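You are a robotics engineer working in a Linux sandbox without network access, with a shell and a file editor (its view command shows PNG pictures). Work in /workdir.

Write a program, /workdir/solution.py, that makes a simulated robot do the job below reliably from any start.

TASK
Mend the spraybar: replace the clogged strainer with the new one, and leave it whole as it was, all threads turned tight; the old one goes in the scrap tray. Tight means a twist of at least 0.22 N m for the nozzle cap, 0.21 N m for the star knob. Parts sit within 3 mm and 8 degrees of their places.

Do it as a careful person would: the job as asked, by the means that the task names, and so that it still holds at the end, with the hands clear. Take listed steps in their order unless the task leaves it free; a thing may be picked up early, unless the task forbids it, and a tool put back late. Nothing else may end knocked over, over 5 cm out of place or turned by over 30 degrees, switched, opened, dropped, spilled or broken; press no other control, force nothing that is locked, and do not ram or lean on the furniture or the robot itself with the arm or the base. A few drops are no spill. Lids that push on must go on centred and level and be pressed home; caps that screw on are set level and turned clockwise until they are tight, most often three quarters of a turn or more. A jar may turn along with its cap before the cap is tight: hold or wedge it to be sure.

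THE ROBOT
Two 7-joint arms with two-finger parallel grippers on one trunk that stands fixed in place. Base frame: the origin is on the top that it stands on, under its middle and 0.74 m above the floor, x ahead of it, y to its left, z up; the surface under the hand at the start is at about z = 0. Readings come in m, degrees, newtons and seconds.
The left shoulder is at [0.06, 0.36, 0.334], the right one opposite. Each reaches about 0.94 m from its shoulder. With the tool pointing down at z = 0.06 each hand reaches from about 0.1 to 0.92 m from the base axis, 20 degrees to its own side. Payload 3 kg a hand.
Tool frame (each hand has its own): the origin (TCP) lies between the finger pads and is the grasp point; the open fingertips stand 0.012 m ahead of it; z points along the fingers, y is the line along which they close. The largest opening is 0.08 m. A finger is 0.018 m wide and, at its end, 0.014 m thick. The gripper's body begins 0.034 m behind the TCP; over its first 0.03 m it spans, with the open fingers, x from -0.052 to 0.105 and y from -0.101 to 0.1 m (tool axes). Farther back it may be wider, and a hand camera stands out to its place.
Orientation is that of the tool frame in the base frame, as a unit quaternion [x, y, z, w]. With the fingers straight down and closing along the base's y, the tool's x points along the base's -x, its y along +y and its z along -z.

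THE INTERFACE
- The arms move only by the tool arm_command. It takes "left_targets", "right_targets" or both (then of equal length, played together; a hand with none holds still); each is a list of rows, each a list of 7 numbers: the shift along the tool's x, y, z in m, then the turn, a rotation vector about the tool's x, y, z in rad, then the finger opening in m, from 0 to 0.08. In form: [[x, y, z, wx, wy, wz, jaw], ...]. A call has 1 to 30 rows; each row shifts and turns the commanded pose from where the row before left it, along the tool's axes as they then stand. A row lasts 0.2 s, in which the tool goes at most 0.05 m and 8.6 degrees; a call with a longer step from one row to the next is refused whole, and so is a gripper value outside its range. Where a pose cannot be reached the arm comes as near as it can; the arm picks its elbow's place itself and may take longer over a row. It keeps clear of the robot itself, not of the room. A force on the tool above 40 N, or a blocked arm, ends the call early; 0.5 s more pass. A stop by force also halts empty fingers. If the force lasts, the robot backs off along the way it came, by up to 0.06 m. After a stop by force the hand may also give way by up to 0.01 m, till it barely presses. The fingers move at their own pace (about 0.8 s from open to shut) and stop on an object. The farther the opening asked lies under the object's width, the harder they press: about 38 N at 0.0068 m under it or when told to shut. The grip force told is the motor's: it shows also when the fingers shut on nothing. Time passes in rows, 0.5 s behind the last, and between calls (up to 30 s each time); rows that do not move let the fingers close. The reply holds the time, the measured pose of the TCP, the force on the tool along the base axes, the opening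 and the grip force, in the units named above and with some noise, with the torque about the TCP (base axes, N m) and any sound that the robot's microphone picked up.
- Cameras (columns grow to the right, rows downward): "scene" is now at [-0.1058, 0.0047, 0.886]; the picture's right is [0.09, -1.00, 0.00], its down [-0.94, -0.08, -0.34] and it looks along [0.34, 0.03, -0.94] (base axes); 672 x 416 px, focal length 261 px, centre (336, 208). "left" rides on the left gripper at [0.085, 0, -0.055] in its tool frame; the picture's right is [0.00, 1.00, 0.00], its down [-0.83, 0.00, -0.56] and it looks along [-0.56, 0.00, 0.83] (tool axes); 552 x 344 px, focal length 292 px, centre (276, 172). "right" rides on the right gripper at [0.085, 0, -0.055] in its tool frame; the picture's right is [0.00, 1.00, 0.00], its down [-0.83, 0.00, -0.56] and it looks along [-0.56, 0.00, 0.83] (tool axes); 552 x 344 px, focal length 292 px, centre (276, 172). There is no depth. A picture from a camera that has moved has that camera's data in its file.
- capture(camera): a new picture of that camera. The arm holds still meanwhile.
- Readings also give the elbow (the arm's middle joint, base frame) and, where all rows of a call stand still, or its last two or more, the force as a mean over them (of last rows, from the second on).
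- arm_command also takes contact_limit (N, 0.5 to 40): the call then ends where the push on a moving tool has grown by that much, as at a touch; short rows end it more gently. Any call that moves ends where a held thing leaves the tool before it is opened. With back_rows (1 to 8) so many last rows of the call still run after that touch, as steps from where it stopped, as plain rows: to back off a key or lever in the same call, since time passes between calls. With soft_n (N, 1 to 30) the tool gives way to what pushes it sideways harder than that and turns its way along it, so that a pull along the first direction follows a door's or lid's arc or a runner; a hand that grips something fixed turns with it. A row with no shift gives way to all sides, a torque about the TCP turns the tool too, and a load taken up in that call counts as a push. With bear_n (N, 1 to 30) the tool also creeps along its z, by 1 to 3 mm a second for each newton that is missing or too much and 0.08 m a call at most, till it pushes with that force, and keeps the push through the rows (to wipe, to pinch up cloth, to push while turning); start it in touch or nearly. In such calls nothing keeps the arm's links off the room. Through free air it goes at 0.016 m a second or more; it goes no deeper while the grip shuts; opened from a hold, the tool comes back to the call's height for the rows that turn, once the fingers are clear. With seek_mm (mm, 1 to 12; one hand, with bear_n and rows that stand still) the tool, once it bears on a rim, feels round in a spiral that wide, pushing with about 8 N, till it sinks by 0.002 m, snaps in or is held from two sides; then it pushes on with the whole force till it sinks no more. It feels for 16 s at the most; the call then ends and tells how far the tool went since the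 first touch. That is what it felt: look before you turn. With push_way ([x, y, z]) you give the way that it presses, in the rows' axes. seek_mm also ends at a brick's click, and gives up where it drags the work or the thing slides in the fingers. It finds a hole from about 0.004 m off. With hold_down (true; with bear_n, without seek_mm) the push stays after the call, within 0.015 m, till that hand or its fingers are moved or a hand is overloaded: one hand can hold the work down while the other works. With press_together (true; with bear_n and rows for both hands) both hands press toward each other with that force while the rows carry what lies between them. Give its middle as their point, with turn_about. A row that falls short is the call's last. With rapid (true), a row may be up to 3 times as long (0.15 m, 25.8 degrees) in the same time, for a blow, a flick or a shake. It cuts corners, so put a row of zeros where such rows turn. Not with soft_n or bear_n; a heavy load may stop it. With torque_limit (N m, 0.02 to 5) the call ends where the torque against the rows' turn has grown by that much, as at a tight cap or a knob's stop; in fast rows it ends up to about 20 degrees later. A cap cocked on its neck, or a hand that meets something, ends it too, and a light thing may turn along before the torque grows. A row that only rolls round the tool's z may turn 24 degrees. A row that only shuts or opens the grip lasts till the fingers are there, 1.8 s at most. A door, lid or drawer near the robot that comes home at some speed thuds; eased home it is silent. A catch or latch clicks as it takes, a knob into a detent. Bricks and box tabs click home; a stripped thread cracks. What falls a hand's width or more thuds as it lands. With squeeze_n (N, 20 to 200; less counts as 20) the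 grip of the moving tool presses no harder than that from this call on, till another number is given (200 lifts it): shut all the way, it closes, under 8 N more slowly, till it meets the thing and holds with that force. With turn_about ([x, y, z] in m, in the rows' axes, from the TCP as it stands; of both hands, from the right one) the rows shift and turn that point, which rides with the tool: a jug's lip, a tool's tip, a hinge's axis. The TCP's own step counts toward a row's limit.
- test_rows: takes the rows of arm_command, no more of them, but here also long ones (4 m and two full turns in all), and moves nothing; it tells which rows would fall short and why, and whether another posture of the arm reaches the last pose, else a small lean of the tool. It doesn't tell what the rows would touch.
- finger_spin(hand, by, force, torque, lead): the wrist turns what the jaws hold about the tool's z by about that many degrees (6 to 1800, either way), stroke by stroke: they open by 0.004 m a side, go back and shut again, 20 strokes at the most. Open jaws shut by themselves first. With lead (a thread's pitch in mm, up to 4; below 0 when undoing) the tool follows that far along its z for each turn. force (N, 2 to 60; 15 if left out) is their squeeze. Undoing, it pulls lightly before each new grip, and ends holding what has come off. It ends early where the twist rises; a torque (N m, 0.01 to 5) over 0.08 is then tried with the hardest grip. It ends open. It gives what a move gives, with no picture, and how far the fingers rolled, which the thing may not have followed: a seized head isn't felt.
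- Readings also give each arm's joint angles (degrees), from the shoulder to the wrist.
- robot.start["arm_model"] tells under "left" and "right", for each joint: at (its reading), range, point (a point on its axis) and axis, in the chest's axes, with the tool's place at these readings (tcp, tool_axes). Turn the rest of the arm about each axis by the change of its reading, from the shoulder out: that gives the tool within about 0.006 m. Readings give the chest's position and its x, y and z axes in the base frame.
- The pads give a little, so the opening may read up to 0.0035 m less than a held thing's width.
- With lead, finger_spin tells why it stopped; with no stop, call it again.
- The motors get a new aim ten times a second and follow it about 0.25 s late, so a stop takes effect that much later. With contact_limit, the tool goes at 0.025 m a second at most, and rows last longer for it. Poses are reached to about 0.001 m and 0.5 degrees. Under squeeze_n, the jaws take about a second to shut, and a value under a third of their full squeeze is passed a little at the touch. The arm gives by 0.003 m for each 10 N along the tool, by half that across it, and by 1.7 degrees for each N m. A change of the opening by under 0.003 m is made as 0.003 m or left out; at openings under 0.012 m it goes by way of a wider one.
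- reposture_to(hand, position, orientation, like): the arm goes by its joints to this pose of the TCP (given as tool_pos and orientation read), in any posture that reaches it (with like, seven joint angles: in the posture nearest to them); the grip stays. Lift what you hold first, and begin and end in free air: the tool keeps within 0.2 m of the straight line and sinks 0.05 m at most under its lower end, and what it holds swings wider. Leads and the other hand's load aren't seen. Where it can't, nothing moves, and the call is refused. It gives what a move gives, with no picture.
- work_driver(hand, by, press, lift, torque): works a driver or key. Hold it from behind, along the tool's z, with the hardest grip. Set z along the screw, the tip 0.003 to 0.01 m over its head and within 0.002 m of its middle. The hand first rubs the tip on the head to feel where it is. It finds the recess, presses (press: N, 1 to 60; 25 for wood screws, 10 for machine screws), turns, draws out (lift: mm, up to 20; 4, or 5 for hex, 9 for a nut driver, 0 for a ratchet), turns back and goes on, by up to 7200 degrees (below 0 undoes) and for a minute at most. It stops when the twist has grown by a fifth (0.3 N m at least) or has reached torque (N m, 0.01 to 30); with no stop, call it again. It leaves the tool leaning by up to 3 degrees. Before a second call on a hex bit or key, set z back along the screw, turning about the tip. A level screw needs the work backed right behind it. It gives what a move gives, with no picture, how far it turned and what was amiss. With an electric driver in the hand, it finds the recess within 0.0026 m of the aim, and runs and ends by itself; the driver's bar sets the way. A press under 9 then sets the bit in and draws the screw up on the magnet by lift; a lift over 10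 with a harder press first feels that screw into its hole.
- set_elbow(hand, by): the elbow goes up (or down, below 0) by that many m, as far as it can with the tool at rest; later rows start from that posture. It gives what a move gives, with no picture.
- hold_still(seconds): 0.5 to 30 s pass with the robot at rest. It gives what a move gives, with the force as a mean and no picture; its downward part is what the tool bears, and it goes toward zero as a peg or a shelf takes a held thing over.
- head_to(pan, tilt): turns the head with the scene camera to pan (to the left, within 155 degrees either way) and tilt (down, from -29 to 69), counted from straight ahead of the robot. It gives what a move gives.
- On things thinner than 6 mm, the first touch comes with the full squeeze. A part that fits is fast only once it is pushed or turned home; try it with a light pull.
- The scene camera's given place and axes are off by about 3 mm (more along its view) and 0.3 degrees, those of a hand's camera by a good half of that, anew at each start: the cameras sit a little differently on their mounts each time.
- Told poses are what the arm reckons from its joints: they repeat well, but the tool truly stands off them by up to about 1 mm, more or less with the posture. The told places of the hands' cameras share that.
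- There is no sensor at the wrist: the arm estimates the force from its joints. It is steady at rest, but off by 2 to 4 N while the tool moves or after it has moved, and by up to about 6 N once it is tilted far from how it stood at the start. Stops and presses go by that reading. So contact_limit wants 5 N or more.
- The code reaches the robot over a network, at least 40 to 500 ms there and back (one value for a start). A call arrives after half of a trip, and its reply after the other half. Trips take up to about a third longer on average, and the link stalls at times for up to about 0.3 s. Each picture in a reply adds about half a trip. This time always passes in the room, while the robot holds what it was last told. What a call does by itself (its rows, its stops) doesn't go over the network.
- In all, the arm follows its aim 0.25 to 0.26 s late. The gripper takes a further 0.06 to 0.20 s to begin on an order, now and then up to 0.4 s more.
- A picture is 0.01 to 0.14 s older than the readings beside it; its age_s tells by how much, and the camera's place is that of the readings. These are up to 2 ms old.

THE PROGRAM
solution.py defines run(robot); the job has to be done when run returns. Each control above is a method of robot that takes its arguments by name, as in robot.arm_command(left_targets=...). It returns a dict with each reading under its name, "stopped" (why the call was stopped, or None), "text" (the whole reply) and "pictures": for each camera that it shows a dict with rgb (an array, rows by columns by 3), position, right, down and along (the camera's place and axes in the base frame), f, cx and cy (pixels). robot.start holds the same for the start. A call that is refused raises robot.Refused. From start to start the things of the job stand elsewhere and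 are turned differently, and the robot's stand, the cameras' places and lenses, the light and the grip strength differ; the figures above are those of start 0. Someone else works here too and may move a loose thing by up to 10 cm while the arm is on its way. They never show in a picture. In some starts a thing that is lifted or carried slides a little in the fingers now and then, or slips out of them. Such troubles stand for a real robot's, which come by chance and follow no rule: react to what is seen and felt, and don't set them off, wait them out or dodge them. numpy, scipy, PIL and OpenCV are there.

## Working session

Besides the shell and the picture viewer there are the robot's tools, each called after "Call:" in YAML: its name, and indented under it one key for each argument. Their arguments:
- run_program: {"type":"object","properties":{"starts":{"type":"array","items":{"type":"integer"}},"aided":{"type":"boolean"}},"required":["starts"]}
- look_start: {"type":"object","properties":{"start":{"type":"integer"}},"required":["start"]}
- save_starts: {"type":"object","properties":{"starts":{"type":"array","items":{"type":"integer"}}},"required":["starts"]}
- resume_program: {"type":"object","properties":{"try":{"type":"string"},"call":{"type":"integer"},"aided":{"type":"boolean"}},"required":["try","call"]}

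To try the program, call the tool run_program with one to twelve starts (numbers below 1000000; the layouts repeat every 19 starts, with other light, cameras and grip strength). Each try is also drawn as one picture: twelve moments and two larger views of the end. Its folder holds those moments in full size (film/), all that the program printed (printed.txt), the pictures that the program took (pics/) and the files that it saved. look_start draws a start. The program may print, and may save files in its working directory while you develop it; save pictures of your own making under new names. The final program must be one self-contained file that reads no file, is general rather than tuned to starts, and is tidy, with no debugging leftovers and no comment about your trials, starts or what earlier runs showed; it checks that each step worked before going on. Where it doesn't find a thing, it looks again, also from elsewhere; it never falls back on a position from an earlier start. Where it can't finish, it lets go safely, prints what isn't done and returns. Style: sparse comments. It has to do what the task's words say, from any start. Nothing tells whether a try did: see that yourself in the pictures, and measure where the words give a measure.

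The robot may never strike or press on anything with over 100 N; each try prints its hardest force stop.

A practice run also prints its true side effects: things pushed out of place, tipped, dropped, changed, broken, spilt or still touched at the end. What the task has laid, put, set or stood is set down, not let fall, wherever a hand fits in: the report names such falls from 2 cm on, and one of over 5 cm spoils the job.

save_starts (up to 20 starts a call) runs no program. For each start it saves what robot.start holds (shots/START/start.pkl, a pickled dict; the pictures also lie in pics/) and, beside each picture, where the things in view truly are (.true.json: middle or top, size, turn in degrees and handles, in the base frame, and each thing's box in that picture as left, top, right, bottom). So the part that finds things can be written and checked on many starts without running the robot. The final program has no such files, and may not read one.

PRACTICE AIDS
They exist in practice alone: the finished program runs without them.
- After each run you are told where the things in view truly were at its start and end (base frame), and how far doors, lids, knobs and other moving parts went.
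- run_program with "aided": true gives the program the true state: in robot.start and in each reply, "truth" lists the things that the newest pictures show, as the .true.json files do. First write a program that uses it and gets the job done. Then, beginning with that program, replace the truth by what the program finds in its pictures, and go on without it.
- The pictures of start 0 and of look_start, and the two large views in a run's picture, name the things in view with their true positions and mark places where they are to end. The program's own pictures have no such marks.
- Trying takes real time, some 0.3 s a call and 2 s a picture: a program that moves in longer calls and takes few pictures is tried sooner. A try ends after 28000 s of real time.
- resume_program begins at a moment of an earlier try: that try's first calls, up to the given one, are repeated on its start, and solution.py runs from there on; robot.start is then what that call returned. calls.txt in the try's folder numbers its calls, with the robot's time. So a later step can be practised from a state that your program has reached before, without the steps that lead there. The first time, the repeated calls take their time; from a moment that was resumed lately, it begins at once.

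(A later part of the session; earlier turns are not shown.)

```bash
cd /workdir && cat dev/arm.py dev/parts.py dev/room.py
```

```text
CAMERA_AT = np.array([0.085, 0.0, -0.055])
CAMERA_ALONG = unit([-0.561, 0.0, 0.828])
READY_JOINTS = [25.0, -35.0, 0.0, 150.0, 0.0, 65.0, -20.0]
PARKED_JOINTS = [15.0, -20.0, -90.0, 120.0, -22.0, 75.0, -45.0]


class Trouble(Exception):
    """A step that did not work."""


class Arm:
    """One arm: its readings and the pose that it was last told."""

    def __init__(self, robot, name):
        self.robot, self.name = robot, name
        self.chain = Chain(robot.start, name)
        self.note(robot.start)
        self.told = self.p, self.R
        self.jaw = self.opening
        self.gain = self.mount = None

    def note(self, reply):
        def read(key):
            return np.array(reply[f'{self.name}_{key}'])
        self.reply = reply
        self.p, self.R = read('tool_pos'), Rotation.from_quat(read('orientation')).as_matrix()
        self.force, self.torque, self.q = read('wrist_force'), read('wrist_torque'), read('joint angles')
        self.opening, self.squeeze = float(read('opening')), float(read('finger_force'))
        return reply

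    def rows(self, poses, step):
        p0, R0 = self.told
        rows = []
        for p, R in poses:
            spin = turn_of(R0.T @ R)
            count = int(max(np.linalg.norm(p - p0) / step, np.linalg.norm(spin) / np.radians(8.3))) + 1
            for k in range(count):
                shift = (R0 @ turn(spin * k / count)).T @ (p - p0) / count
                rows.append([float(v) for v in (*shift, *(spin / count), self.jaw)])
            p0, R0 = p, R
        return rows

    def can_follow(self, poses):
        """Asks the robot whether the poses are all in reach and clear of its own body."""
        poses = [poses[k] for k in np.unique(np.linspace(0, len(poses) - 1, 30).round().astype(int))]
        rows = [[float(v) for v in (*(R0.T @ (p - p0)), *turn_of(R0.T @ R), self.jaw)]
                for (p0, R0), (p, R) in zip([self.told, *poses], poses)]
        try:
            return 'fall short' not in self.robot.test_rows(**{f'{self.name}_targets': rows})['text']
        except self.robot.Refused:
            return False

    def follow(self, poses, step=0.045, jaw=None, rest=0, **options):
        """Runs through the poses; tells whether the last one was reached without a stop."""
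        if jaw is not None:
            self.jaw = float(np.clip(jaw, 0.0, 0.08))
        rows = self.rows(poses, step) + [[0.0] * 6 + [self.jaw]] * rest
        for k in range(0, len(rows), 30):
            reply = self.note(self.robot.arm_command(**{f'{self.name}_targets': rows[k:k + 30]}, **options))
            if reply['stopped'] or 'out of reach' in reply['text']:
                self.told = self.p, self.R
                return False
        self.told = poses[-1]
        return True

    def move(self, p, R=None, **options):
        return self.follow([(np.array(p, float), self.told[1] if R is None else R)], **options)

    def shift(self, by, **options):
        return self.move(self.told[0] + by, **options)

    def settle(self, p, R, within=0.0004):
        """Moves through free air to the pose and takes out what is left of the error."""
        reached = self.move(p, R, step=0.02)
        for _ in range(3):
            if not reached or max(np.linalg.norm(self.p - p), 0.12 * np.linalg.norm(turn_of(self.R.T @ R))) < within:
                break
            self.told = self.p, self.R
            reached = self.move(p, R)
        return reached

    def posture(self, joints):
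        p, R = (v[0] for v in self.chain.forward(joints)[:2])
        self.note(self.robot.reposture_to(hand=self.name, position=p.tolist(), like=list(joints),
                                          orientation=Rotation.from_matrix(R).as_quat().tolist()))
        self.told = (self.p, self.R) if self.reply['stopped'] else (p, R)

    def spin(self, **options):
        reply = self.note(self.robot.finger_spin(hand=self.name, **options))
        self.told = self.p, self.R
        self.jaw = 0.0 if self.squeeze > 5 else self.opening
        return reply['text']

    def look(self):
        picture = self.robot.capture(camera=self.name)['pictures'][self.name]
        view = View(picture, self.gain, np.zeros(6) if self.mount is None else self.mount)
        self.gain = view.gain
        return view

    def sweep(self, p1, R1, q1, via=None):
        """Poses along arcs round the shoulder, rolling the way that the last joint allows; with a via, only there."""
        (p0, R0), hub = self.told, self.chain.shoulder
        swing = self.chain.bearing(p1)[0] - self.chain.bearing(p0)[0]
        roll = self.chain.side * (q1[6] - self.q[6]) + swing
        change = R1 @ R0.T
        roll += wrap(heading([change[0, 0] + change[1, 1], change[1, 0] - change[0, 1]]) - roll)
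        lean = turn_of(R0.T @ about_z(-roll) @ R1)
        stops = [(p0, 0), (p1, 1)] if via is None else [(p0, 0), (via, 0), (via, 1), (p1, 1)]
        keys = np.array([[apart(p, hub), self.chain.bearing(p)[0], share] for p, share in stops])
        track = [keys[:1]]
        for a, b in zip(keys, keys[1:]):
            r, bearing, share = np.abs(b - a)
            degrees = bearing + share * (abs(roll - swing) + np.degrees(np.linalg.norm(lean)))
            count = int(max(np.hypot(r, np.radians(bearing) * b[0]) / 0.025, degrees / 8.0)) + 1
            track.append(np.linspace(a, b, count + 1)[1:])
        r, bearing, share = np.vstack(track).T
        p = hub + r[:, None] * about_z(bearing)[:, :, 0]
        p[[0, -1]] = p0, p1
        R = about_z(bearing - bearing[0] + share * (roll - swing)) @ R0 @ turn(share[:, None] * lean)
        return p, R, self.q + share[:, None] * (q1 - self.q)


@dataclass(frozen=True)
class Kind:
    """The shape of a thing; heights count along its axis from its foot."""
    height: float
    radius: float
    colour: str = ''
    length: float = 0.0   # of things that aren't round
    rings: tuple = ()     # (height, radius) of the circles that outline its coloured portion
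    grip: float = 0.0     # height of the TCP in an upright grip
    lowest: float = 0.0   # height that the fingertips stay above
    width: float = 0.0    # between the jaws
    seat: float = 0.0     # height of its foot over the bench when it is in place
    entry: float = 0.0    # how far above that it first meets the bar
    thread: float = 0.0   # how far above that its thread starts
    pitch: float = 0.0    # mm a turn
    lying: tuple = ()     # slope of its axis and height of its foot when it lies on its side


KNOB = Kind(0.018, 0.016, 'gold', rings=((0.018, 0.0083),), grip=0.016, lowest=0.003, width=0.031,
            seat=0.096, entry=0.010, thread=0.007, pitch=1.25)
CAP = Kind(0.029, 0.017, 'gold', rings=((0.0, 0.017), (0.025, 0.017), (0.029, 0.013)), grip=0.023, lowest=0.008,
           width=0.034, seat=0.061, entry=0.041, thread=0.008, pitch=3.0, lying=(0, 0.017))
TIP = Kind(0.024, 0.0105, 'gold', rings=((0.0, 0.004), (0.005, 0.0105), (0.008, 0.0105), (0.021, 0.0063), (0.024, 0.0045)),
           grip=0.0215, lowest=0.009, width=0.0125, seat=0.078, entry=0.005, lying=(-15, 0.012))
STRAINER = Kind(0.034, 0.0105, 'blue', rings=((0.0235, 0.0065), (0.0255, 0.0105), (0.034, 0.0105)), grip=0.0375, lowest=0.02,
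                width=0.021, seat=0.049, entry=0.026, lying=(8, 0.0067))
CLOGGED = replace(STRAINER, colour='brown', rings=STRAINER.rings[1:], grip=0.0388, lowest=0.0266)
GUARD = Kind(0.013, 0.025, length=0.412, grip=0.014, lowest=0.0015, width=0.05, seat=0.083, entry=0.023)
TRAY = Kind(0.028, 0.055, 'red', length=0.13)
BLOCK = Kind(0.03, 0.035, 'wood', length=0.09)

STUDS = np.array([-0.188, 0.188])
NOZZLES = np.array([-0.135, -0.045, 0.045, 0.135])


def circle(radius, z=0.0, count=24):
    angles = np.arange(count) * 2 * np.pi / count
    return np.stack([radius * np.cos(angles), radius * np.sin(angles), np.full(count, z)], 1)


def lattice(*ranges):
    return np.stack(np.meshgrid(*ranges, indexing='ij'), -1).reshape(-1, len(ranges))


class Prism(NamedTuple):
    """An upright box, grown sideways by a radius."""
    middle: np.ndarray
    top: float
    axes: np.ndarray = np.eye(3)
    half: tuple = (0.0, 0.0)
    radius: float = 0.0
    bottom: float = 0.0


class Part:
    """A loose thing: where its foot is, how it is turned, and where on the bar it belongs."""

    def __init__(self, name, kind):
        self.name, self.kind = name, kind
        self.foot, self.axes, self.mounted = None, np.eye(3), False
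        self.seat = self.seat_axes = self.finder = None
        self.half = np.array([kind.length / 2 or kind.radius, kind.radius, kind.height / 2])
        x, y, levels = self.half[0], self.half[1], (0.0, kind.height)
        if kind.length:
            self.skin = lattice(np.linspace(-x, x, 25), [-y, 0, y], [0.0])
            self.outline = lattice([-x + 0.002, x - 0.002], [-y + 0.002, y - 0.002], levels)
        else:
            self.skin = np.vstack([circle(y, z, 8) for z in levels])
            self.outline = np.vstack([circle(r, z) for z, r in kind.rings])

    def assign(self, place, axes, mounted=True):
        self.seat, self.seat_axes = np.array([place[0], place[1], self.kind.seat]), axes
        if mounted:
            self.foot, self.axes, self.mounted = self.seat, axes, True
        return self

    @property
    def middle(self):
        return self.foot + self.axes[:, 2] * self.half[2]

    @property
    def upright(self):
        return abs(self.axes[2, 2]) > 0.9

    def prism(self):
        kind = self.kind
        if not self.upright:
            return Prism(self.middle, self.middle[2] + kind.radius, about_z(heading(self.axes[:, 2])), self.half[[2, 1]])
        if kind.length:
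            return Prism(self.middle, self.foot[2] + kind.height, self.axes, self.half[:2])
        return Prism(self.middle, self.foot[2] + kind.height, radius=kind.radius)


def shell(low, high, step):
    """Points on the faces of a box."""
    points = lattice(*[np.linspace(a, b, int((b - a) / step) + 2) for a, b in zip(low, high)])
    return points[((points == low) | (points == high)).any(1)]


# The gripper's body, its connector, the camera and the wrist, in the tool's frame.
HAND = np.vstack([shell((-0.022, -0.102, -0.095), (0.022, 0.102, -0.034), 0.013),
                  shell((-0.054, -0.03, -0.095), (-0.035, 0.03, -0.04), 0.021),
                  shell((0.04, -0.02, -0.09), (0.112, 0.02, -0.046), 0.021),
                  lattice([-0.025, 0.025], [-0.09], [-0.11, -0.15]),
                  *(circle(0.05, z, 12) for z in (-0.1, -0.13, -0.16, -0.2))])
DETOURS = np.array([[0.1, 0, 0], [0, -0.1, 0], [0, 0.1, 0], [-0.1, 0, 0], [0.1, -0.15, 0], [0.1, 0.15, 0], [0.22, 0, 0]])


def fingers(opening):
    tips = lattice([-0.009, 0, 0.009], [opening / 2, opening / 2 + 0.014], [0.012, 0.0, -0.012])
    shanks = lattice([-0.0105, 0.0105], [opening / 2 + 0.026], [-0.028])
    one = np.vstack([tips, shanks])
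    return np.vstack([one, one * [1, -1, 1]])


def near(points, prisms, within):
    """For each prism: the points that come that near its footprint, and their level distances from it."""
    x, y, z = np.float32(points.T).copy()
    for prism in prisms:
        axes = prism.axes[:2, :2]
        extent = np.abs(axes) @ prism.half + prism.radius + within
        which = np.flatnonzero(z < prism.top + within)
        for values, middle, half in zip((y, x), prism.middle[1::-1], extent[::-1]):
            which = which[np.abs(values[which] - middle) < half]
        out = np.maximum(np.abs((points[which, :2] - prism.middle[:2]) @ axes) - prism.half, 0)
        yield prism, which, np.maximum(np.hypot(*out.T) - prism.radius, 0)


def distance(points, prisms, beyond=0.1):
    """From each point to the nearest prism, up to `beyond`."""
    flat = points.reshape(-1, 3)
    nearest = np.full(len(flat), beyond)
    for prism, which, gap in near(flat, prisms, beyond):
        z = flat[which, 2]
        nearest[which] = np.minimum(nearest[which], np.hypot(gap, z - z.clip(prism.bottom, prism.top)))
    return nearest.reshape(points.shape[:-1])


def clearance(p, R, points, prisms):
    """Of points in the tool's frame, at each pose."""
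    return distance(p[:, None] + points @ R.transpose(0, 2, 1), prisms, 0.025).min(1)


class Room:
    """Everything that the arms have to keep clear of."""

    def __init__(self, arms):
        self.things = {'mast': [Prism(np.zeros(3), 0.14, half=(0.058, 0.048)), Prism(np.zeros(3), 1.0, radius=0.033)]}
        self.shoulders = {}
        for arm in arms:
            hub, parked = arm.chain.shoulder, about_z(-arm.chain.side * PARKED_JOINTS[0])
            self.things[arm.name] = [Prism(hub, 0.16, radius=0.101), Prism(hub, 0.4, radius=0.073)]
            self.shoulders[arm] = Prism(hub, 0.41, parked, (0, 0.075), 0.072, bottom=0.255)
        self.parts = []

    def add_bar(self, origin, axes, opened=None):
        """The bar's frame has x along it, toward the left, and y toward the robot."""
        def prism(x, y, top, half=(0, 0), radius=0.0, bottom=0.0):
            return Prism(origin + axes @ [x, y, 0], top, axes, half, radius, bottom)
        self.things['bar'] = [prism(-0.015, 0, 0.049, (0.228, 0.0127))] + [each for x in STUDS for each in (
            prism(x, 0, 0.05, (0.0125, 0.0345)), prism(x, 0, 0.056, (0, 0.024), 0.007), prism(x, 0, 0.106, radius=0.008))]
        self.things['necks'] = [prism(x, 0, 0.075, radius=0.0145) for x in NOZZLES]
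        self.things['nozzles'] = [prism(x, 0, top, radius=radius) for x in NOZZLES if x != opened
                                  for top, radius in ((0.09, 0.017), (0.102, 0.007))]
        # Behind the bar: stock at the back of the bench, the wall, and the shelf with its brackets.
        self.things['back'] = [prism(0, -1 - front, top, (2, 1), bottom=bottom) for front, bottom, top in (
            (0.36, 0.0, 0.21), (0.52, 0.0, 2.0), (0.32, 0.66, 2.0), (0.42, 0.57, 2.0))]

    def add_leaflet(self, foot, axes):
        steps = np.linspace(0, 1, 12, endpoint=False)
        self.things['leaflet'] = [Prism(foot + axes[:, 1] * (s * LEAFLET_SLOPE[1] - 0.2) / 2, (s + steps[1]) * LEAFLET_SLOPE[2],
                                        axes, (0.213, (0.2 + s * LEAFLET_SLOPE[1]) / 2)) for s in steps]

    def prisms(self, arm=None, without=()):
        prisms = [prism for name, group in self.things.items() if name not in without for prism in group]
        prisms += [prism for other, prism in self.shoulders.items() if other is not arm]
        return prisms + [part.prism() for part in self.parts if part.foot is not None and part not in without]

    def strain(self, arm, p, R, q=None, margin=5.0):
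        """A cost for the arm's posture at each pose, infinite where the arm can't go."""
        chain = arm.chain
        q, good = chain.inverse(p, R, q, margin)
        joints = chain.forward(q)[2]
        share = np.linspace(0, 1, 8)[:, None, None]
        links = np.concatenate([joints[:, 3] + share * (joints[:, 5] - joints[:, 3]), joints[None, :, 6]])
        good &= distance(links, self.prisms(arm, [arm.name]), 0.07).min(0) > 0.062
        good &= links[..., 2].min(0) > 0.08
        slack = np.minimum(q - chain.low, chain.high - q)
        cost = np.maximum(0, 18 - slack).sum(1) / 26 + (np.abs(q[:, 4]) + np.abs(q[:, 2])) / 200
        return np.where(good, cost, np.inf)

    @staticmethod
    def overpass(p, R, points, prisms, floor):
        """Heights for a track of poses that pass over everything, no higher than need be; or None."""
        ends = clearance(p[[0, -1]], R[[0, -1]], points, prisms) - 0.0005
        need = np.minimum(ends[0] + 0.15 * apart(p, p[0]), ends[1] + 0.15 * apart(p, p[-1])).clip(0.001, 0.016)
        placed = p[:, None] * [1, 1, 0] + points @ R.transpose(0, 2, 1)
        flat = placed.reshape(-1, 3)
        z = floor - placed[..., 2].min(1)
        if floor > 0.03:
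            z = np.maximum(z, p[[0, -1], 2].min())
        for prism, which, gap in near(flat, [prism for prism in prisms if not prism.bottom], 0.016):
            which = which[gap < need[which // len(points)]]
            np.maximum.at(z, which // len(points), prism.top + need[which // len(points)] - flat[which, 2])
        z[[0, -1]] = p[[0, -1], 2]
        z = maximum_filter1d(z, 3)
        steps = np.arange(len(z))
        z = (z - 0.025 * np.abs(steps[:, None] - steps)).max(1)
        overhangs = [prism for prism in prisms if prism.bottom]
        clear = distance(placed + z[:, None, None] * UP, overhangs, 0.02).min(1) >= need
        return z if z.max() < 0.37 and clear.all() else None

    def ways(self, arm, p1, R1, points, prisms, floor):
        """Ways to the pose, direct or by a place where there is room to turn; the low and short ones first."""
        q1, p0 = arm.chain.inverse(p1, R1)[0][0], arm.told[0]
        low = max(p0[2], p1[2], 0.16) + 0.02
        detours = [*((p0 + p1) / 2 + DETOURS), *(p0 + DETOURS[:4]), *(p1 + DETOURS[:4])]
        for vias, ceiling in (([None], low), ([None, *detours], np.inf)):
            tracks = []
            for via in vias:
                p, R, seeds = arm.sweep(p1, R1, q1, via)
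                z = self.overpass(p, R, points, prisms, floor)
                if z is not None and z.max() < ceiling:
                    tracks.append((z.max() + len(z) / 2000, np.c_[p[:, :2], z], R, seeds))
            for _, p, R, seeds in sorted(tracks, key=lambda track: track[0]):
                if np.isfinite(self.strain(arm, p, R, seeds, margin=1.0)[1:]).all():
                    yield [*zip(p, R), (p1, R1)]
```

```bash
cd /workdir && cat dev/job.py
```

```text
YAWS = np.arange(0.0, 360.0, 15.0)
BENCH = lattice(np.arange(6, 66), np.arange(-72, 73), [0]).reshape(60, -1, 3) * 0.01
SURVEY = {'right': (((0.47, -0.38), 10), ((0.30, -0.03), 25)), 'left': (((0.45, 0.45), 12), ((0.29, 0.22), 27))}
HOVER = 0.035
TWIST = 0.4


class Lost(Trouble):
    """The part is not in the hand, or not where it was thought to be."""


def looking_at(point, away, R):
    """Where the TCP is when the hand's camera has the point in the middle of its picture."""
    return point - R @ (CAMERA_AT + away * CAMERA_ALONG)


def tightness(gap, least):
    return np.where(gap < least, np.inf, 3 * np.maximum(0, 1 - gap / 0.02) ** 2)


def swing(a, b):
    """The angle between orientations, in radians."""
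    return np.linalg.norm(turn_of(a @ b.T), axis=-1)


class Job:
    def __init__(self, robot):
        self.arms = [Arm(robot, 'right'), Arm(robot, 'left')]
        self.room = Room(self.arms)
        self.arm = self.held = self.hold = None
        self.knobs = [Part('right knob', KNOB), Part('left knob', KNOB)]
        self.guard, self.cap, self.tip = Part('guard', GUARD), Part('cap', CAP), Part('tip', TIP)
        self.old, self.new = Part('clogged strainer', CLOGGED), Part('new strainer', STRAINER)
        self.tray, self.block = Part('tray', TRAY), Part('block', BLOCK)
        self.room.parts = [*self.knobs, self.guard, self.cap, self.tip, self.old, self.new, self.tray, self.block]

    # Moving about

    def use(self, arm):
        if arm is not self.arm:
            if self.arm:
                self.home()
                self.arm.posture(PARKED_JOINTS)
            self.arm = arm
            arm.posture(READY_JOINTS)

    def home(self):
        if not self.go(*(v[0] for v in self.arm.chain.forward(READY_JOINTS)[:2])):
            self.arm.move(np.maximum(self.arm.p, [-1, -1, 0.3]), contact_limit=15)
        self.arm.posture(READY_JOINTS)

    def way(self, p, R, lift=0.0):
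        """Poses that lead to `lift` above (p, R), from where the arm can go on down; or None."""
        arm = self.arm
        points = [HAND, fingers(arm.opening if self.held else arm.jaw)]
        if self.held:
            points.append(self.hold[0] + self.held.skin @ self.hold[1].T)
        ways = self.room.ways(arm, p + lift * UP, R, np.vstack(points), self.room.prisms(arm, [self.held]),
                              0.018 if self.held else 0.04)
        return next((poses for poses in islice(ways, 3) if arm.can_follow(poses + [(p, R)])), None)

    def go(self, p, R, lift=0.0, jaw=None):
        """Travels to `lift` above the pose; tells whether it got there."""
        arm = self.arm
        arm.jaw = arm.jaw if jaw is None else jaw
        for _ in range(2):
            poses = self.way(p, R, lift)
            if poses is None:
                return False
            arrived = arm.follow(poses)
            self.feel_hold()
            if arrived:
                return True
            arm.move(np.maximum(arm.p, [-1, -1, 0.2]), contact_limit=15)
            arm.posture(arm.chain.inverse(arm.p, arm.R)[0][0])
        return False

    def go_best(self, p, R, costs, lift=0.0, jaw=None):
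        """Travels to the cheapest of the poses that an arm gets to; gives its index, or None."""
        for arm in sorted(costs, key=lambda arm: costs[arm].min()):
            for k in np.argsort(costs[arm])[:min(10, np.isfinite(costs[arm]).sum())]:
                self.use(arm)
                if self.go(p[k], R[k], lift, jaw):
                    return k
        return None

    def rate(self, arm, p, R, points, without=(), least=0.003):
        """A cost for each pose, infinite where the hand doesn't fit or reach."""
        cost = tightness(clearance(p, R, points, self.room.prisms(arm, without)), least)
        cost[p[:, 2] + (R[:, 2] @ HAND.T).min(1) < 0.004] = np.inf
        for at in (p, np.maximum(p, [-1, -1, 0.15])):
            fits = np.isfinite(cost)
            if fits.any():
                cost[fits] += self.room.strain(arm, at[fits], R[fits]) / 2
        return cost + 0.6 * (arm is not self.arm)

    # Looking

    def survey(self):
        for arm in self.arms:
            hub, z = arm.chain.shoulder, np.clip(arm.p[2], 0.30, 0.35)
            out = unit((arm.p - hub) * [1, 1, 0])
            arm.follow([(np.r_[(arm.p - 0.03 * out)[:2], z], arm.R), (np.r_[(hub + 0.37 * out)[:2], 0.34], arm.R)], jaw=0.08)
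        self.arms[1].posture(PARKED_JOINTS)
        views = []
        for arm in self.arms:
            if self.arm:
                self.arm.posture(PARKED_JOINTS)
            self.arm = arm
            arm.posture(READY_JOINTS)
            for place, tilt in SURVEY[arm.name]:
                arm.move(looking_at(np.r_[place, 0], 0.54, facing(0, tilt)), facing(0, tilt))
                views.append(arm.look())
            arm.posture(READY_JOINTS)
        count, middle, yaw = max(map(find_bar, views), key=lambda found: found[0])
        if count < 3.3:
            raise Trouble('the spraybar was not found')
        self.set_bar(middle, about_z(yaw))
        leaflet = find_leaflet(views, middle, self.bar_axes)
        if leaflet:
            self.room.add_leaflet(*leaflet)
        for part in (self.tray, self.block, self.new):
            self.spot(part, views)
        self.bare = np.zeros(BENCH.shape[:2], bool)
        for view in views:
            pixels = view.project(BENCH)
            self.bare |= view.inside(pixels) & (pixels[..., 1] < 245) & (view.lookup(view.saturation, pixels) < 0.15)

    def set_bar(self, middle, axes):
        self.bar, self.bar_axes = middle, axes
        self.room.add_bar(middle, axes)
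        for part, x in zip((*self.knobs, self.guard), (*STUDS, 0.0)):
            part.assign(middle + x * axes[:, 0], axes, mounted=part.seat is None or part.mounted)

    def lookalikes(self, part):
        """Places and radii of other things of the part's colour."""
        others = [(other.foot + other.axes[:, 2] * other.outline[:, 2].mean(), 0.012) for other in self.room.parts
                  if other is not part and other.foot is not None and other.kind.colour == part.kind.colour]
        if part.kind.colour == 'gold':
            others += [(self.bar + self.bar_axes @ [x, 0, z], 0.012) for x in NOZZLES for z in (0.075, 0.098)]
            others.append((self.bar + self.bar_axes @ [-0.228, 0, 0.04], 0.015))
        return others

    def spot(self, part, views, within=np.inf):
        """Notes where the part rests, if one of the pictures shows it."""
        if part.kind is GUARD:
            match, foot, axes = max((find_guard(view, part.foot, part.axes, min(within, 0.2)) for view in views),
                                    key=lambda found: found[0])
            found = match > 0.3
        else:
            misfit, foot, axes = min((find_resting(view, part, part.foot, within, self.lookalikes(part)) for view in views),
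                                     key=lambda found: found[0])
            found = misfit < 1.2 and self.on_bench(foot)
            if found and part.upright and axes[2, 2] > 0.95 and not part.kind.length:
                axes = part.axes
        if found:
            part.foot, part.axes = foot, axes
        return found

    def on_bench(self, point):
        prisms = self.room.things.get('leaflet', []) + self.room.things['back']
        return abs(point[1]) < 0.75 and distance(point + 0.01 * UP, prisms) > 0

    def view_of(self, point, away, yaws=YAWS, tilts=(0, 15, 30)):
        """A picture of the point from the handiest direction, or None if there is none."""
        turns = lattice(yaws, tilts)
        R = facing(turns[:, 0], turns[:, 1])
        p = looking_at(point, away, R)
        sight = point + np.linspace(0.035 / away, 1, 40)[:, None, None] * (p + R @ CAMERA_AT - point)
        hidden = distance(sight, self.room.prisms(without=[part for part in self.room.parts if not part.mounted])).min(0) < 0.008
        base = np.where(p[:, 2] > 0.36, np.inf, 2.0 * hidden + 0.5 * (p[:, 2] > 0.3))
        costs = {arm: base + self.rate(arm, p, R, np.vstack([HAND, fingers(0.08)]), least=0.012)
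                 + (swing(R, arm.R) / 6 if arm is self.arm else 0.9) for arm in self.arms}
        return None if self.go_best(p, R, costs, jaw=0.08) is None else self.arm.look()

    def search(self, part):
        """Looks for a part, from close by its last place first and then farther afield."""
        last = self.bar + 0.2 * self.bar_axes[:, 0] if part.foot is None else part.foot * [1, 1, 0]
        looks = [(last, 0.3, YAWS)] + [(last, 0.4, YAWS[k:k + 6]) for k in range(0, 24, 6)]
        looks += [(self.bar + self.bar_axes @ [x, y, 0], 0.45, YAWS) for y in (0.08, -0.12) for x in (0.3, 0.0, -0.3)]
        for point, away, yaws in looks:
            view = self.view_of(point, away, yaws)
            if view and self.spot(part, [view]):
                for thing in (self.tray, self.block):
                    self.spot(thing, [view], 0.15)
                return
        raise Trouble(f'the {part.name} was not found')

    def calibrate(self, knob):
        """Finds how the hand's camera sits from pictures of a knob from several sides."""
        arm, top, working = self.arm, knob.foot + KNOB.height * UP, self.arm.told[1]
        views, pixels = [], []
        for offsets in ([0], [-105, -85, -65], [105, 85, 65], [0]):
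            R = about_z(offsets) @ working
            p = np.tile(top + (0.024 if views else 0.06) * UP, (len(R), 1))
            cost = self.rate(arm, p, R, HAND, least=0.01) + np.arange(len(R))
            if self.go_best(p, R, {arm: cost}) is not None:
                view = arm.look()
                foot, misfit = find_level(view, knob, top - KNOB.height * UP, 0.02)
                if misfit < 2.0:
                    top = foot + KNOB.height * UP
                    views.append(view)
                    pixels.append(view.project(top))
        if len(views) < 3:
            return

        def misses(x):
            for view in views:
                view.remount(x[:6])
            seen = [view.project([x[6], x[7], top[2]]) - pixel for view, pixel in zip(views, pixels)]
            return np.r_[np.concatenate(seen) / 0.7, x[:3] / 0.002, x[3:6] / 0.003]
        x = least_squares(misses, np.r_[np.zeros(6), top[:2]], x_scale=0.001, loss='soft_l1').x
        arm.mount = x[:6]
        knob.assign(x[6:], knob.axes)

    # Taking hold

    def grips(self, part, tight):
        """Poses of the tool for gripping the part, the width between the jaws, and a cost for each."""
        kind, axis = part.kind, part.axes[:, 2]
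        contact, lowest, width = part.foot + (kind.grip - 0.008) * axis, part.foot[2] + kind.lowest, kind.width
        tilts = (0, -8, 8, -15, 15) if part.mounted else (0, -8, 8, -15, 15, -25, 25, 35, 45)
        offsets = (0, -0.005, 0.005) if tight else (0,)
        if kind is GUARD:
            turns = lattice(heading(part.axes[:, 0]) + np.array([0, 180]), [0], [0])
        elif part.upright:
            yaws = np.arange(0, 360, 5) if tight else YAWS
            turns = lattice(heading(part.axes[:, 0]) + yaws, (*tilts, -35, 55, 62) if tight else tilts, offsets)
        elif not tight:
            turns, lowest = lattice(heading(axis) + np.array([0, 180]), np.arange(-25, 55, 5), offsets), 0.0018
        else:
            turns = lattice(heading(axis) + np.array([90, 270]), tilts, offsets)
            contact, lowest, width = part.middle, 0.0018, kind.height + 0.002
        R = facing(turns[:, 0], turns[:, 1])
        lean = np.abs(np.sin(np.radians(turns[:, 1:2])))
        p = contact - R[:, :, 2] * (0.008 - 0.005 * lean * (not tight) if part.upright else 0.003) - R[:, :, 0] * turns[:, 2:]
        p[:, 2] = np.maximum(p[:, 2], lowest - 0.012 * R[:, 2, 2] + 0.009 * lean[:, 0])
        return p, R, width, 1.6 * lean[:, 0] + 150 * np.abs(turns[:, 2])

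    def placings(self, arm, part, hold, feet, axes):
        """Poses of the tool that bring a part so held to the given ones, and their costs."""
        R = axes @ hold[1].T
        p = feet - R @ hold[0]
        return p, R, self.rate(arm, p, R, HAND, [part])

    def goals(self, part, goal):
        if goal == 'tray':
            feet = self.tray.foot + lattice([-0.03, 0, 0.03], [-0.02, 0, 0.02], [0.004]) @ self.tray.axes.T
            rest = (part.axes, 0.0 if part.upright else part.foot[2])
            return (np.repeat(feet + rest[1] * UP, 12, 0), np.tile(about_z(YAWS[::2]) @ rest[0], (len(feet), 1, 1)))
        yaws = np.array([0.0, 180.0]) if part.kind in (GUARD, TIP) else YAWS
        return np.tile(part.seat, (len(yaws), 1)), about_z(yaws) @ part.seat_axes

    def onward(self, arm, part, p, R, cost, goal):
        """Adds to the costs of the best grips what it takes to reach the goal with them; the others get infinite."""
        total, known = np.full(len(cost), np.inf), {}
        for k in np.argsort(cost)[:np.isfinite(cost).sum()]:
            hold = R[k].T @ (part.foot - p[k]), R[k].T @ part.axes
            key = tuple(hold[1][:, [2, 0 if part.kind in (GUARD, TIP) else 2]].round(2).flat)
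            if key not in known and cost[k] < total.min() + 1:
                known[key] = self.placings(arm, part, hold, *self.goals(part, goal))[2].min()
            total[k] = cost[k] + known.get(key, np.inf)
        return total + 1.5 * (goal == 'seat' and arm is not part.finder)

    def hover(self, part, goal):
        """Goes over the part; gives the pose and width for a grip, the play at the jaws, and whether the goal is in reach."""
        for tight, play in ((False, 0.012), (True, 0.007)):
            p, R, width, base = self.grips(part, tight)
            points = HAND if part.mounted else np.vstack([HAND, fingers(width + play)])
            costs = {arm: base + self.rate(arm, p, R, points, [part], 0.001 if tight else 0.004) for arm in self.arms}
            for direct in (True, False):
                options = {arm: self.onward(arm, part, p, R, cost, goal) if direct and goal else cost for arm, cost in costs.items()}
                k = self.go_best(p, R, options, HOVER, jaw=min(0.08, width + (play if tight else 0.03)))
                if k is not None:
                    return p[k], R[k], width, play, direct
        raise Trouble(f'no hand fits at the {part.name}')

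    def take(self, part, goal):
        """Grips a part and lifts it clear; tells whether this grip will do for the goal."""
        for _ in range(7):
            if part.foot is None:
                self.search(part)
            p, R, width, play, direct = self.hover(part, goal)
            arm, foot, axes = self.arm, part.foot, part.axes
            if not part.mounted:
                if not self.spot(part, [arm.look()], 0.012 if part.kind is GUARD else 0.15):
                    self.search(part)
                    continue
                change = part.axes @ axes.T
                if apart(part.foot, foot) > play / 2 or swing(part.axes, axes) > 0.15:
                    continue
                change = about_z(heading(change[:, 0]))
                p, R = part.foot + change @ (p - foot), change @ R
            arm.move(p + HOVER / 2 * UP, R, jaw=width + play)
            if arm.move(p, step=0.004, contact_limit=12):
                arm.settle(p, R)
                arm.move(p, jaw=0.0, squeeze_n=40 if part.kind is GUARD else 25)
                if -0.005 < arm.opening - width < (0.01 if part.kind is TIP else 0.004):
                    self.grasped(part, part.foot, part.axes)
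                    return direct
                arm.move(p, jaw=width + play)
            arm.move(p + HOVER * UP, step=0.01)
        raise Trouble(f'could not grip the {part.name}')

    def grasped(self, part, foot, axes):
        arm = self.arm
        self.held, self.hold = part, (arm.R.T @ (foot - arm.p), arm.R.T @ axes)
        self.hold[0][1] -= (self.hold[0] + self.hold[1][:, 2] * part.half[2])[1]
        rise = part.kind.seat + part.kind.entry - foot[2] if part.mounted else 0.006
        self.look_at_hold(first=True)
        arm.shift((rise + 0.008) * UP, step=0.008)
        part.mounted = False
        self.feel_hold()

    def held_pose(self):
        return self.arm.p + self.arm.R @ self.hold[0], self.arm.R @ self.hold[1]

    def feel_hold(self):
        part = self.held
        if part:
            if self.arm.opening < 0.5 * part.kind.width:
                self.held = None
                part.foot = self.arm.p * [1, 1, 0]
                raise Lost(f'the {part.name} slipped out')

    def look_at_hold(self, first=False):
        """Notes how the held part has slid in the fingers; tells whether it has."""
        arm, part = self.arm, self.held
        view = arm.look()
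        foot, axes = self.held_pose()
        if part.kind is GUARD:
            return False
        patch = patch_at(view, part, foot, axes, 0.008)
        if patch is None:
            return False
        x, misfit = fit_outline(view, patch, part, lambda x: slid(arm.p, arm.R, foot, axes, x), [0.0] * 3, [0.002, 0.002, 3.0])
        self.slide = x, misfit
        return False

    # Setting down

    def let_go(self):
        arm, part = self.arm, self.held
        self.held = None
        arm.told = arm.p, arm.R
        arm.move(arm.p, jaw=min(0.08, arm.opening + 0.013))

    def free_places(self, part, shared):
        """Resting poses for the held part on bare bench, well apart from the rest; the nearest first."""
        upright = part.upright or self.hold[1][1, 2] ** 2 < 0.5
        foot, axes = self.held_pose()
        rest = about_z(heading(axes[:, 0])) if upright else part.axes
        places = BENCH[::2, ::2].reshape(-1, 3) + (0.0 if upright else part.foot[2]) * UP
        for arm in self.arms if shared else [self.arm]:
            places = places[np.abs(apart(places, arm.chain.shoulder) - 0.555) < 0.2]
        turns = wrap(YAWS[::2])
        feet, axes = np.repeat(places, len(turns), 0), np.tile(about_z(turns) @ rest, (len(places), 1, 1))
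        points = feet[:, None] + part.skin[::2] * [1, 1, 0] @ axes.transpose(0, 2, 1)
        cells = np.rint((points - BENCH[0, 0])[..., :2] / 0.01).astype(int).clip(0, np.array(self.bare.shape) - 1)
        room = distance(points, self.room.prisms(without=[part]), 0.06).min(1)
        loose = [other.prism() for other in self.room.parts if other is not part and other.foot is not None and not other.mounted]
        good = self.bare[cells[..., 0], cells[..., 1]].all(1) & (room > 0.02) & (distance(points, loose, 0.05).min(1) > 0.04)
        if not self.new.mounted and self.new.foot is not None and part is not self.new:
            good &= apart(points, self.new.foot).min(1) > 0.1
        cost = 6 * apart(feet, part.seat) + 12 * np.maximum(0, 0.06 - room)
        cost += np.abs(np.tile(turns, len(places))) / (60 if part.kind is GUARD else 600)
        order = np.argsort(np.where(good, cost, np.inf))[:min(good.sum(), 2500)]
        return feet[order], axes[order], cost[order]

    def park(self, part, shared=False):
        feet, axes, cost = self.free_places(part, shared)
        p, R, strain = self.placings(self.arm, part, self.hold, feet, axes)
        cost, options = cost + strain, []
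        while np.isfinite(cost).any() and len(options) < 8:
            k = cost.argmin()
            poses = self.way(p[k], R[k], 0.012)
            if poses:
                options.append((cost[k] + 8 * max(at[2] for at, _ in poses), k))
            cost[apart(feet, feet[k]) < 0.07] = np.inf
        for _, k in sorted(options):
            if self.go(p[k], R[k], 0.012):
                return self.set_down(part, p[k], R[k], feet[k], axes[k])
        raise Trouble(f'no room for the {part.name}')

    def set_down(self, part, p, R, foot, axes):
        self.look_at_hold()
        self.arm.move(p - 0.001 * UP, step=0.002, contact_limit=8)
        self.feel_hold()
        part.foot, part.axes = foot, axes
        self.let_go()
        self.arm.shift(HOVER * UP, step=0.012)
        self.spot(part, [self.arm.look()], 0.012 if part.kind is GUARD else 0.1)

    def seat(self, part):
        """Lowers the held part into its place on the bar, feeling for the way in if it catches."""
        arm, kind = self.arm, part.kind
        p, R, cost = self.placings(arm, part, self.hold, *self.goals(part, 'seat'))
        across = np.abs(R[:, :, 0] @ self.bar_axes[:, 0])
        k = self.go_best(p, R, {arm: cost + 0.3 * across + swing(R, arm.R) / 20}, kind.entry + 0.007)
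        if k is None:
            raise Trouble(f'no way to bring the {part.name} to the bar')
        p, R, above = p[k] + kind.thread * UP, R[k], arm.told[0]
        self.look_at_hold()
        arm.settle(above, R)
        arm.move(p - 0.002 * UP, step=0.0025, contact_limit=8)
        self.feel_hold()
        allowed = 0.012 if kind is STRAINER else 0.0025
        if arm.p[2] > p[2] + allowed:
            arm.follow([arm.told], rest=2, bear_n=8, seek_mm=4, push_way=(arm.told[1].T @ -UP).tolist())
            arm.told = arm.p, arm.R
        if arm.p[2] > p[2] + allowed:
            raise Trouble(f'the {part.name} does not go in')
        part.foot, part.axes, part.mounted = part.seat, R @ self.hold[1], True

    def bring(self, part, goal):
        """Takes a part to its goal: 'seat', 'tray', or None for a free place on the bench."""
        for _ in range(6):
            try:
                if not self.held and not self.take(part, goal):
                    self.park(part, shared=True)
                    continue
                if goal == 'seat':
                    self.seat(part)
                elif goal == 'tray':
                    feet, axes = self.goals(part, goal)
                    p, R, cost = self.placings(self.arm, part, self.hold, feet, axes)
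                    k = self.go_best(p, R, {self.arm: cost + 15 * apart(feet, self.tray.foot)}, 0.012)
                    if k is None:
                        raise Trouble('no way to the tray')
                    self.set_down(part, p[k], R[k], feet[k], axes[k])
                else:
                    self.park(part)
                return
            except Lost as trouble:
                print(trouble)
                self.arm.shift(0.03 * UP, jaw=0.08)
                self.search(part)
        raise Trouble(f'could not bring the {part.name} to its place')

    # Threads

    def upright_over(self, part, lift):
        """Brings the handiest arm, fingers down and open, over the part's seat, turned so that the wrist has room to roll."""
        R = facing(heading(self.bar_axes[:, 0]) + YAWS)
        p = np.tile(part.seat + part.kind.grip * UP, (len(R), 1))
        costs = {}
        for arm in self.arms:
            cost = self.rate(arm, p, R, HAND, [part])
            costs[arm] = cost + sum(np.roll(cost.clip(0, 5), k) for k in range(-3, 4)) / 3
        if self.go_best(p, R, costs, lift, jaw=0.08) is None:
            raise Trouble(f'the {part.name} is out of reach')

    def unscrew(self, part):
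        kind = part.kind
        self.upright_over(part, 0.06 if kind is KNOB else 0.03)
        arm, R = self.arm, self.arm.told[1]
        if arm.mount is None and kind is KNOB:
            self.calibrate(part)
        else:
            for lift in (0.06, 0.026) if kind is KNOB else (0.03,):
                self.go(part.seat + kind.grip * UP, R, lift)
                place, misfit = find_level(arm.look(), part, part.seat, 0.02 if kind is KNOB else 0.008)
                if misfit < 2:
                    part.assign(place, part.axes)
        part.finder = arm
        arm.move(arm.told[0], jaw=kind.width + 0.016)
        arm.settle(part.seat + kind.grip * UP, R)
        for _ in range(5):
            if 'come off' in arm.spin(by=-1080, force=30, torque=1.0, lead=-kind.pitch):
                rise = arm.p[2] - part.seat[2] - kind.grip
                self.grasped(part, np.r_[arm.p[:2], part.seat[2] + rise + 0.001], part.axes)
                return
        raise Trouble(f'the {part.name} does not come off')

    def tighten(self, part):
        arm, kind = self.arm, part.kind
        self.held = None
        for _ in range(6):
            if 'torque asked' in arm.spin(by=1080, force=25, torque=TWIST, lead=kind.pitch):
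                break
        arm.shift(HOVER * UP, step=0.012)
        arm.look()

    # The job

    def find_clogged(self):
        for x in (0.0, 0.08, -0.08):
            view = self.view_of(self.bar + self.bar_axes @ [x, 0, 0.05], 0.3)
            if view:
                tag = (view.on_level(np.argwhere(view.mask('orange'))[:, ::-1], 0.048) - self.bar) @ self.bar_axes
                along = tag[(np.abs(tag[:, 1]) < 0.035), 0]
                votes = (np.abs(along[:, None] - NOZZLES) < 0.04).sum(0)
                if votes.max() > 40 and votes.max() > 0.7 * votes.sum():
                    self.spot(self.new, [view], 0.12)
                    return NOZZLES[votes.argmax()]
        raise Trouble('the tag on the clogged nozzle was not found')

    def strip(self):
        for knob in self.knobs:
            self.unscrew(knob)
            self.bring(knob, None)
        right, left = (knob.seat * [1, 1, 0] for knob in self.knobs)
        self.bar, self.bar_axes = (left + right) / 2, about_z(heading(left - right))
        self.room.add_bar(self.bar, self.bar_axes)
        self.guard.assign(self.bar, self.bar_axes)
        self.bring(self.guard, None)
        self.guard.finder = self.arm
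        x = self.find_clogged()
        self.room.add_bar(self.bar, self.bar_axes, opened=x)
        for part in (self.cap, self.tip, self.old):
            part.assign(self.bar + x * self.bar_axes[:, 0], self.bar_axes)
        self.unscrew(self.cap)
        for part in (self.tip, self.old, self.new):
            part.assign(self.cap.seat, self.bar_axes, mounted=part is not self.new)
            part.finder = self.cap.finder
        self.bring(self.cap, None)
        self.bring(self.tip, None)

    def fit(self, part):
        self.bring(part, 'seat')
        if part.kind.thread:
            self.tighten(part)
        else:
            self.let_go()
            self.arm.shift(HOVER * UP, step=0.012)
            self.arm.look()

    def mend(self):
        self.survey()
        self.strip()
        self.bring(self.old, 'tray')
        for part in (self.new, self.tip, self.cap, self.guard, *self.knobs[::-1]):
            self.fit(part)
        self.home()


def run(robot):
    job = Job(robot)
    try:
        job.mend()
    except (Trouble, robot.Refused) as trouble:
        print('Not done:', trouble)
```

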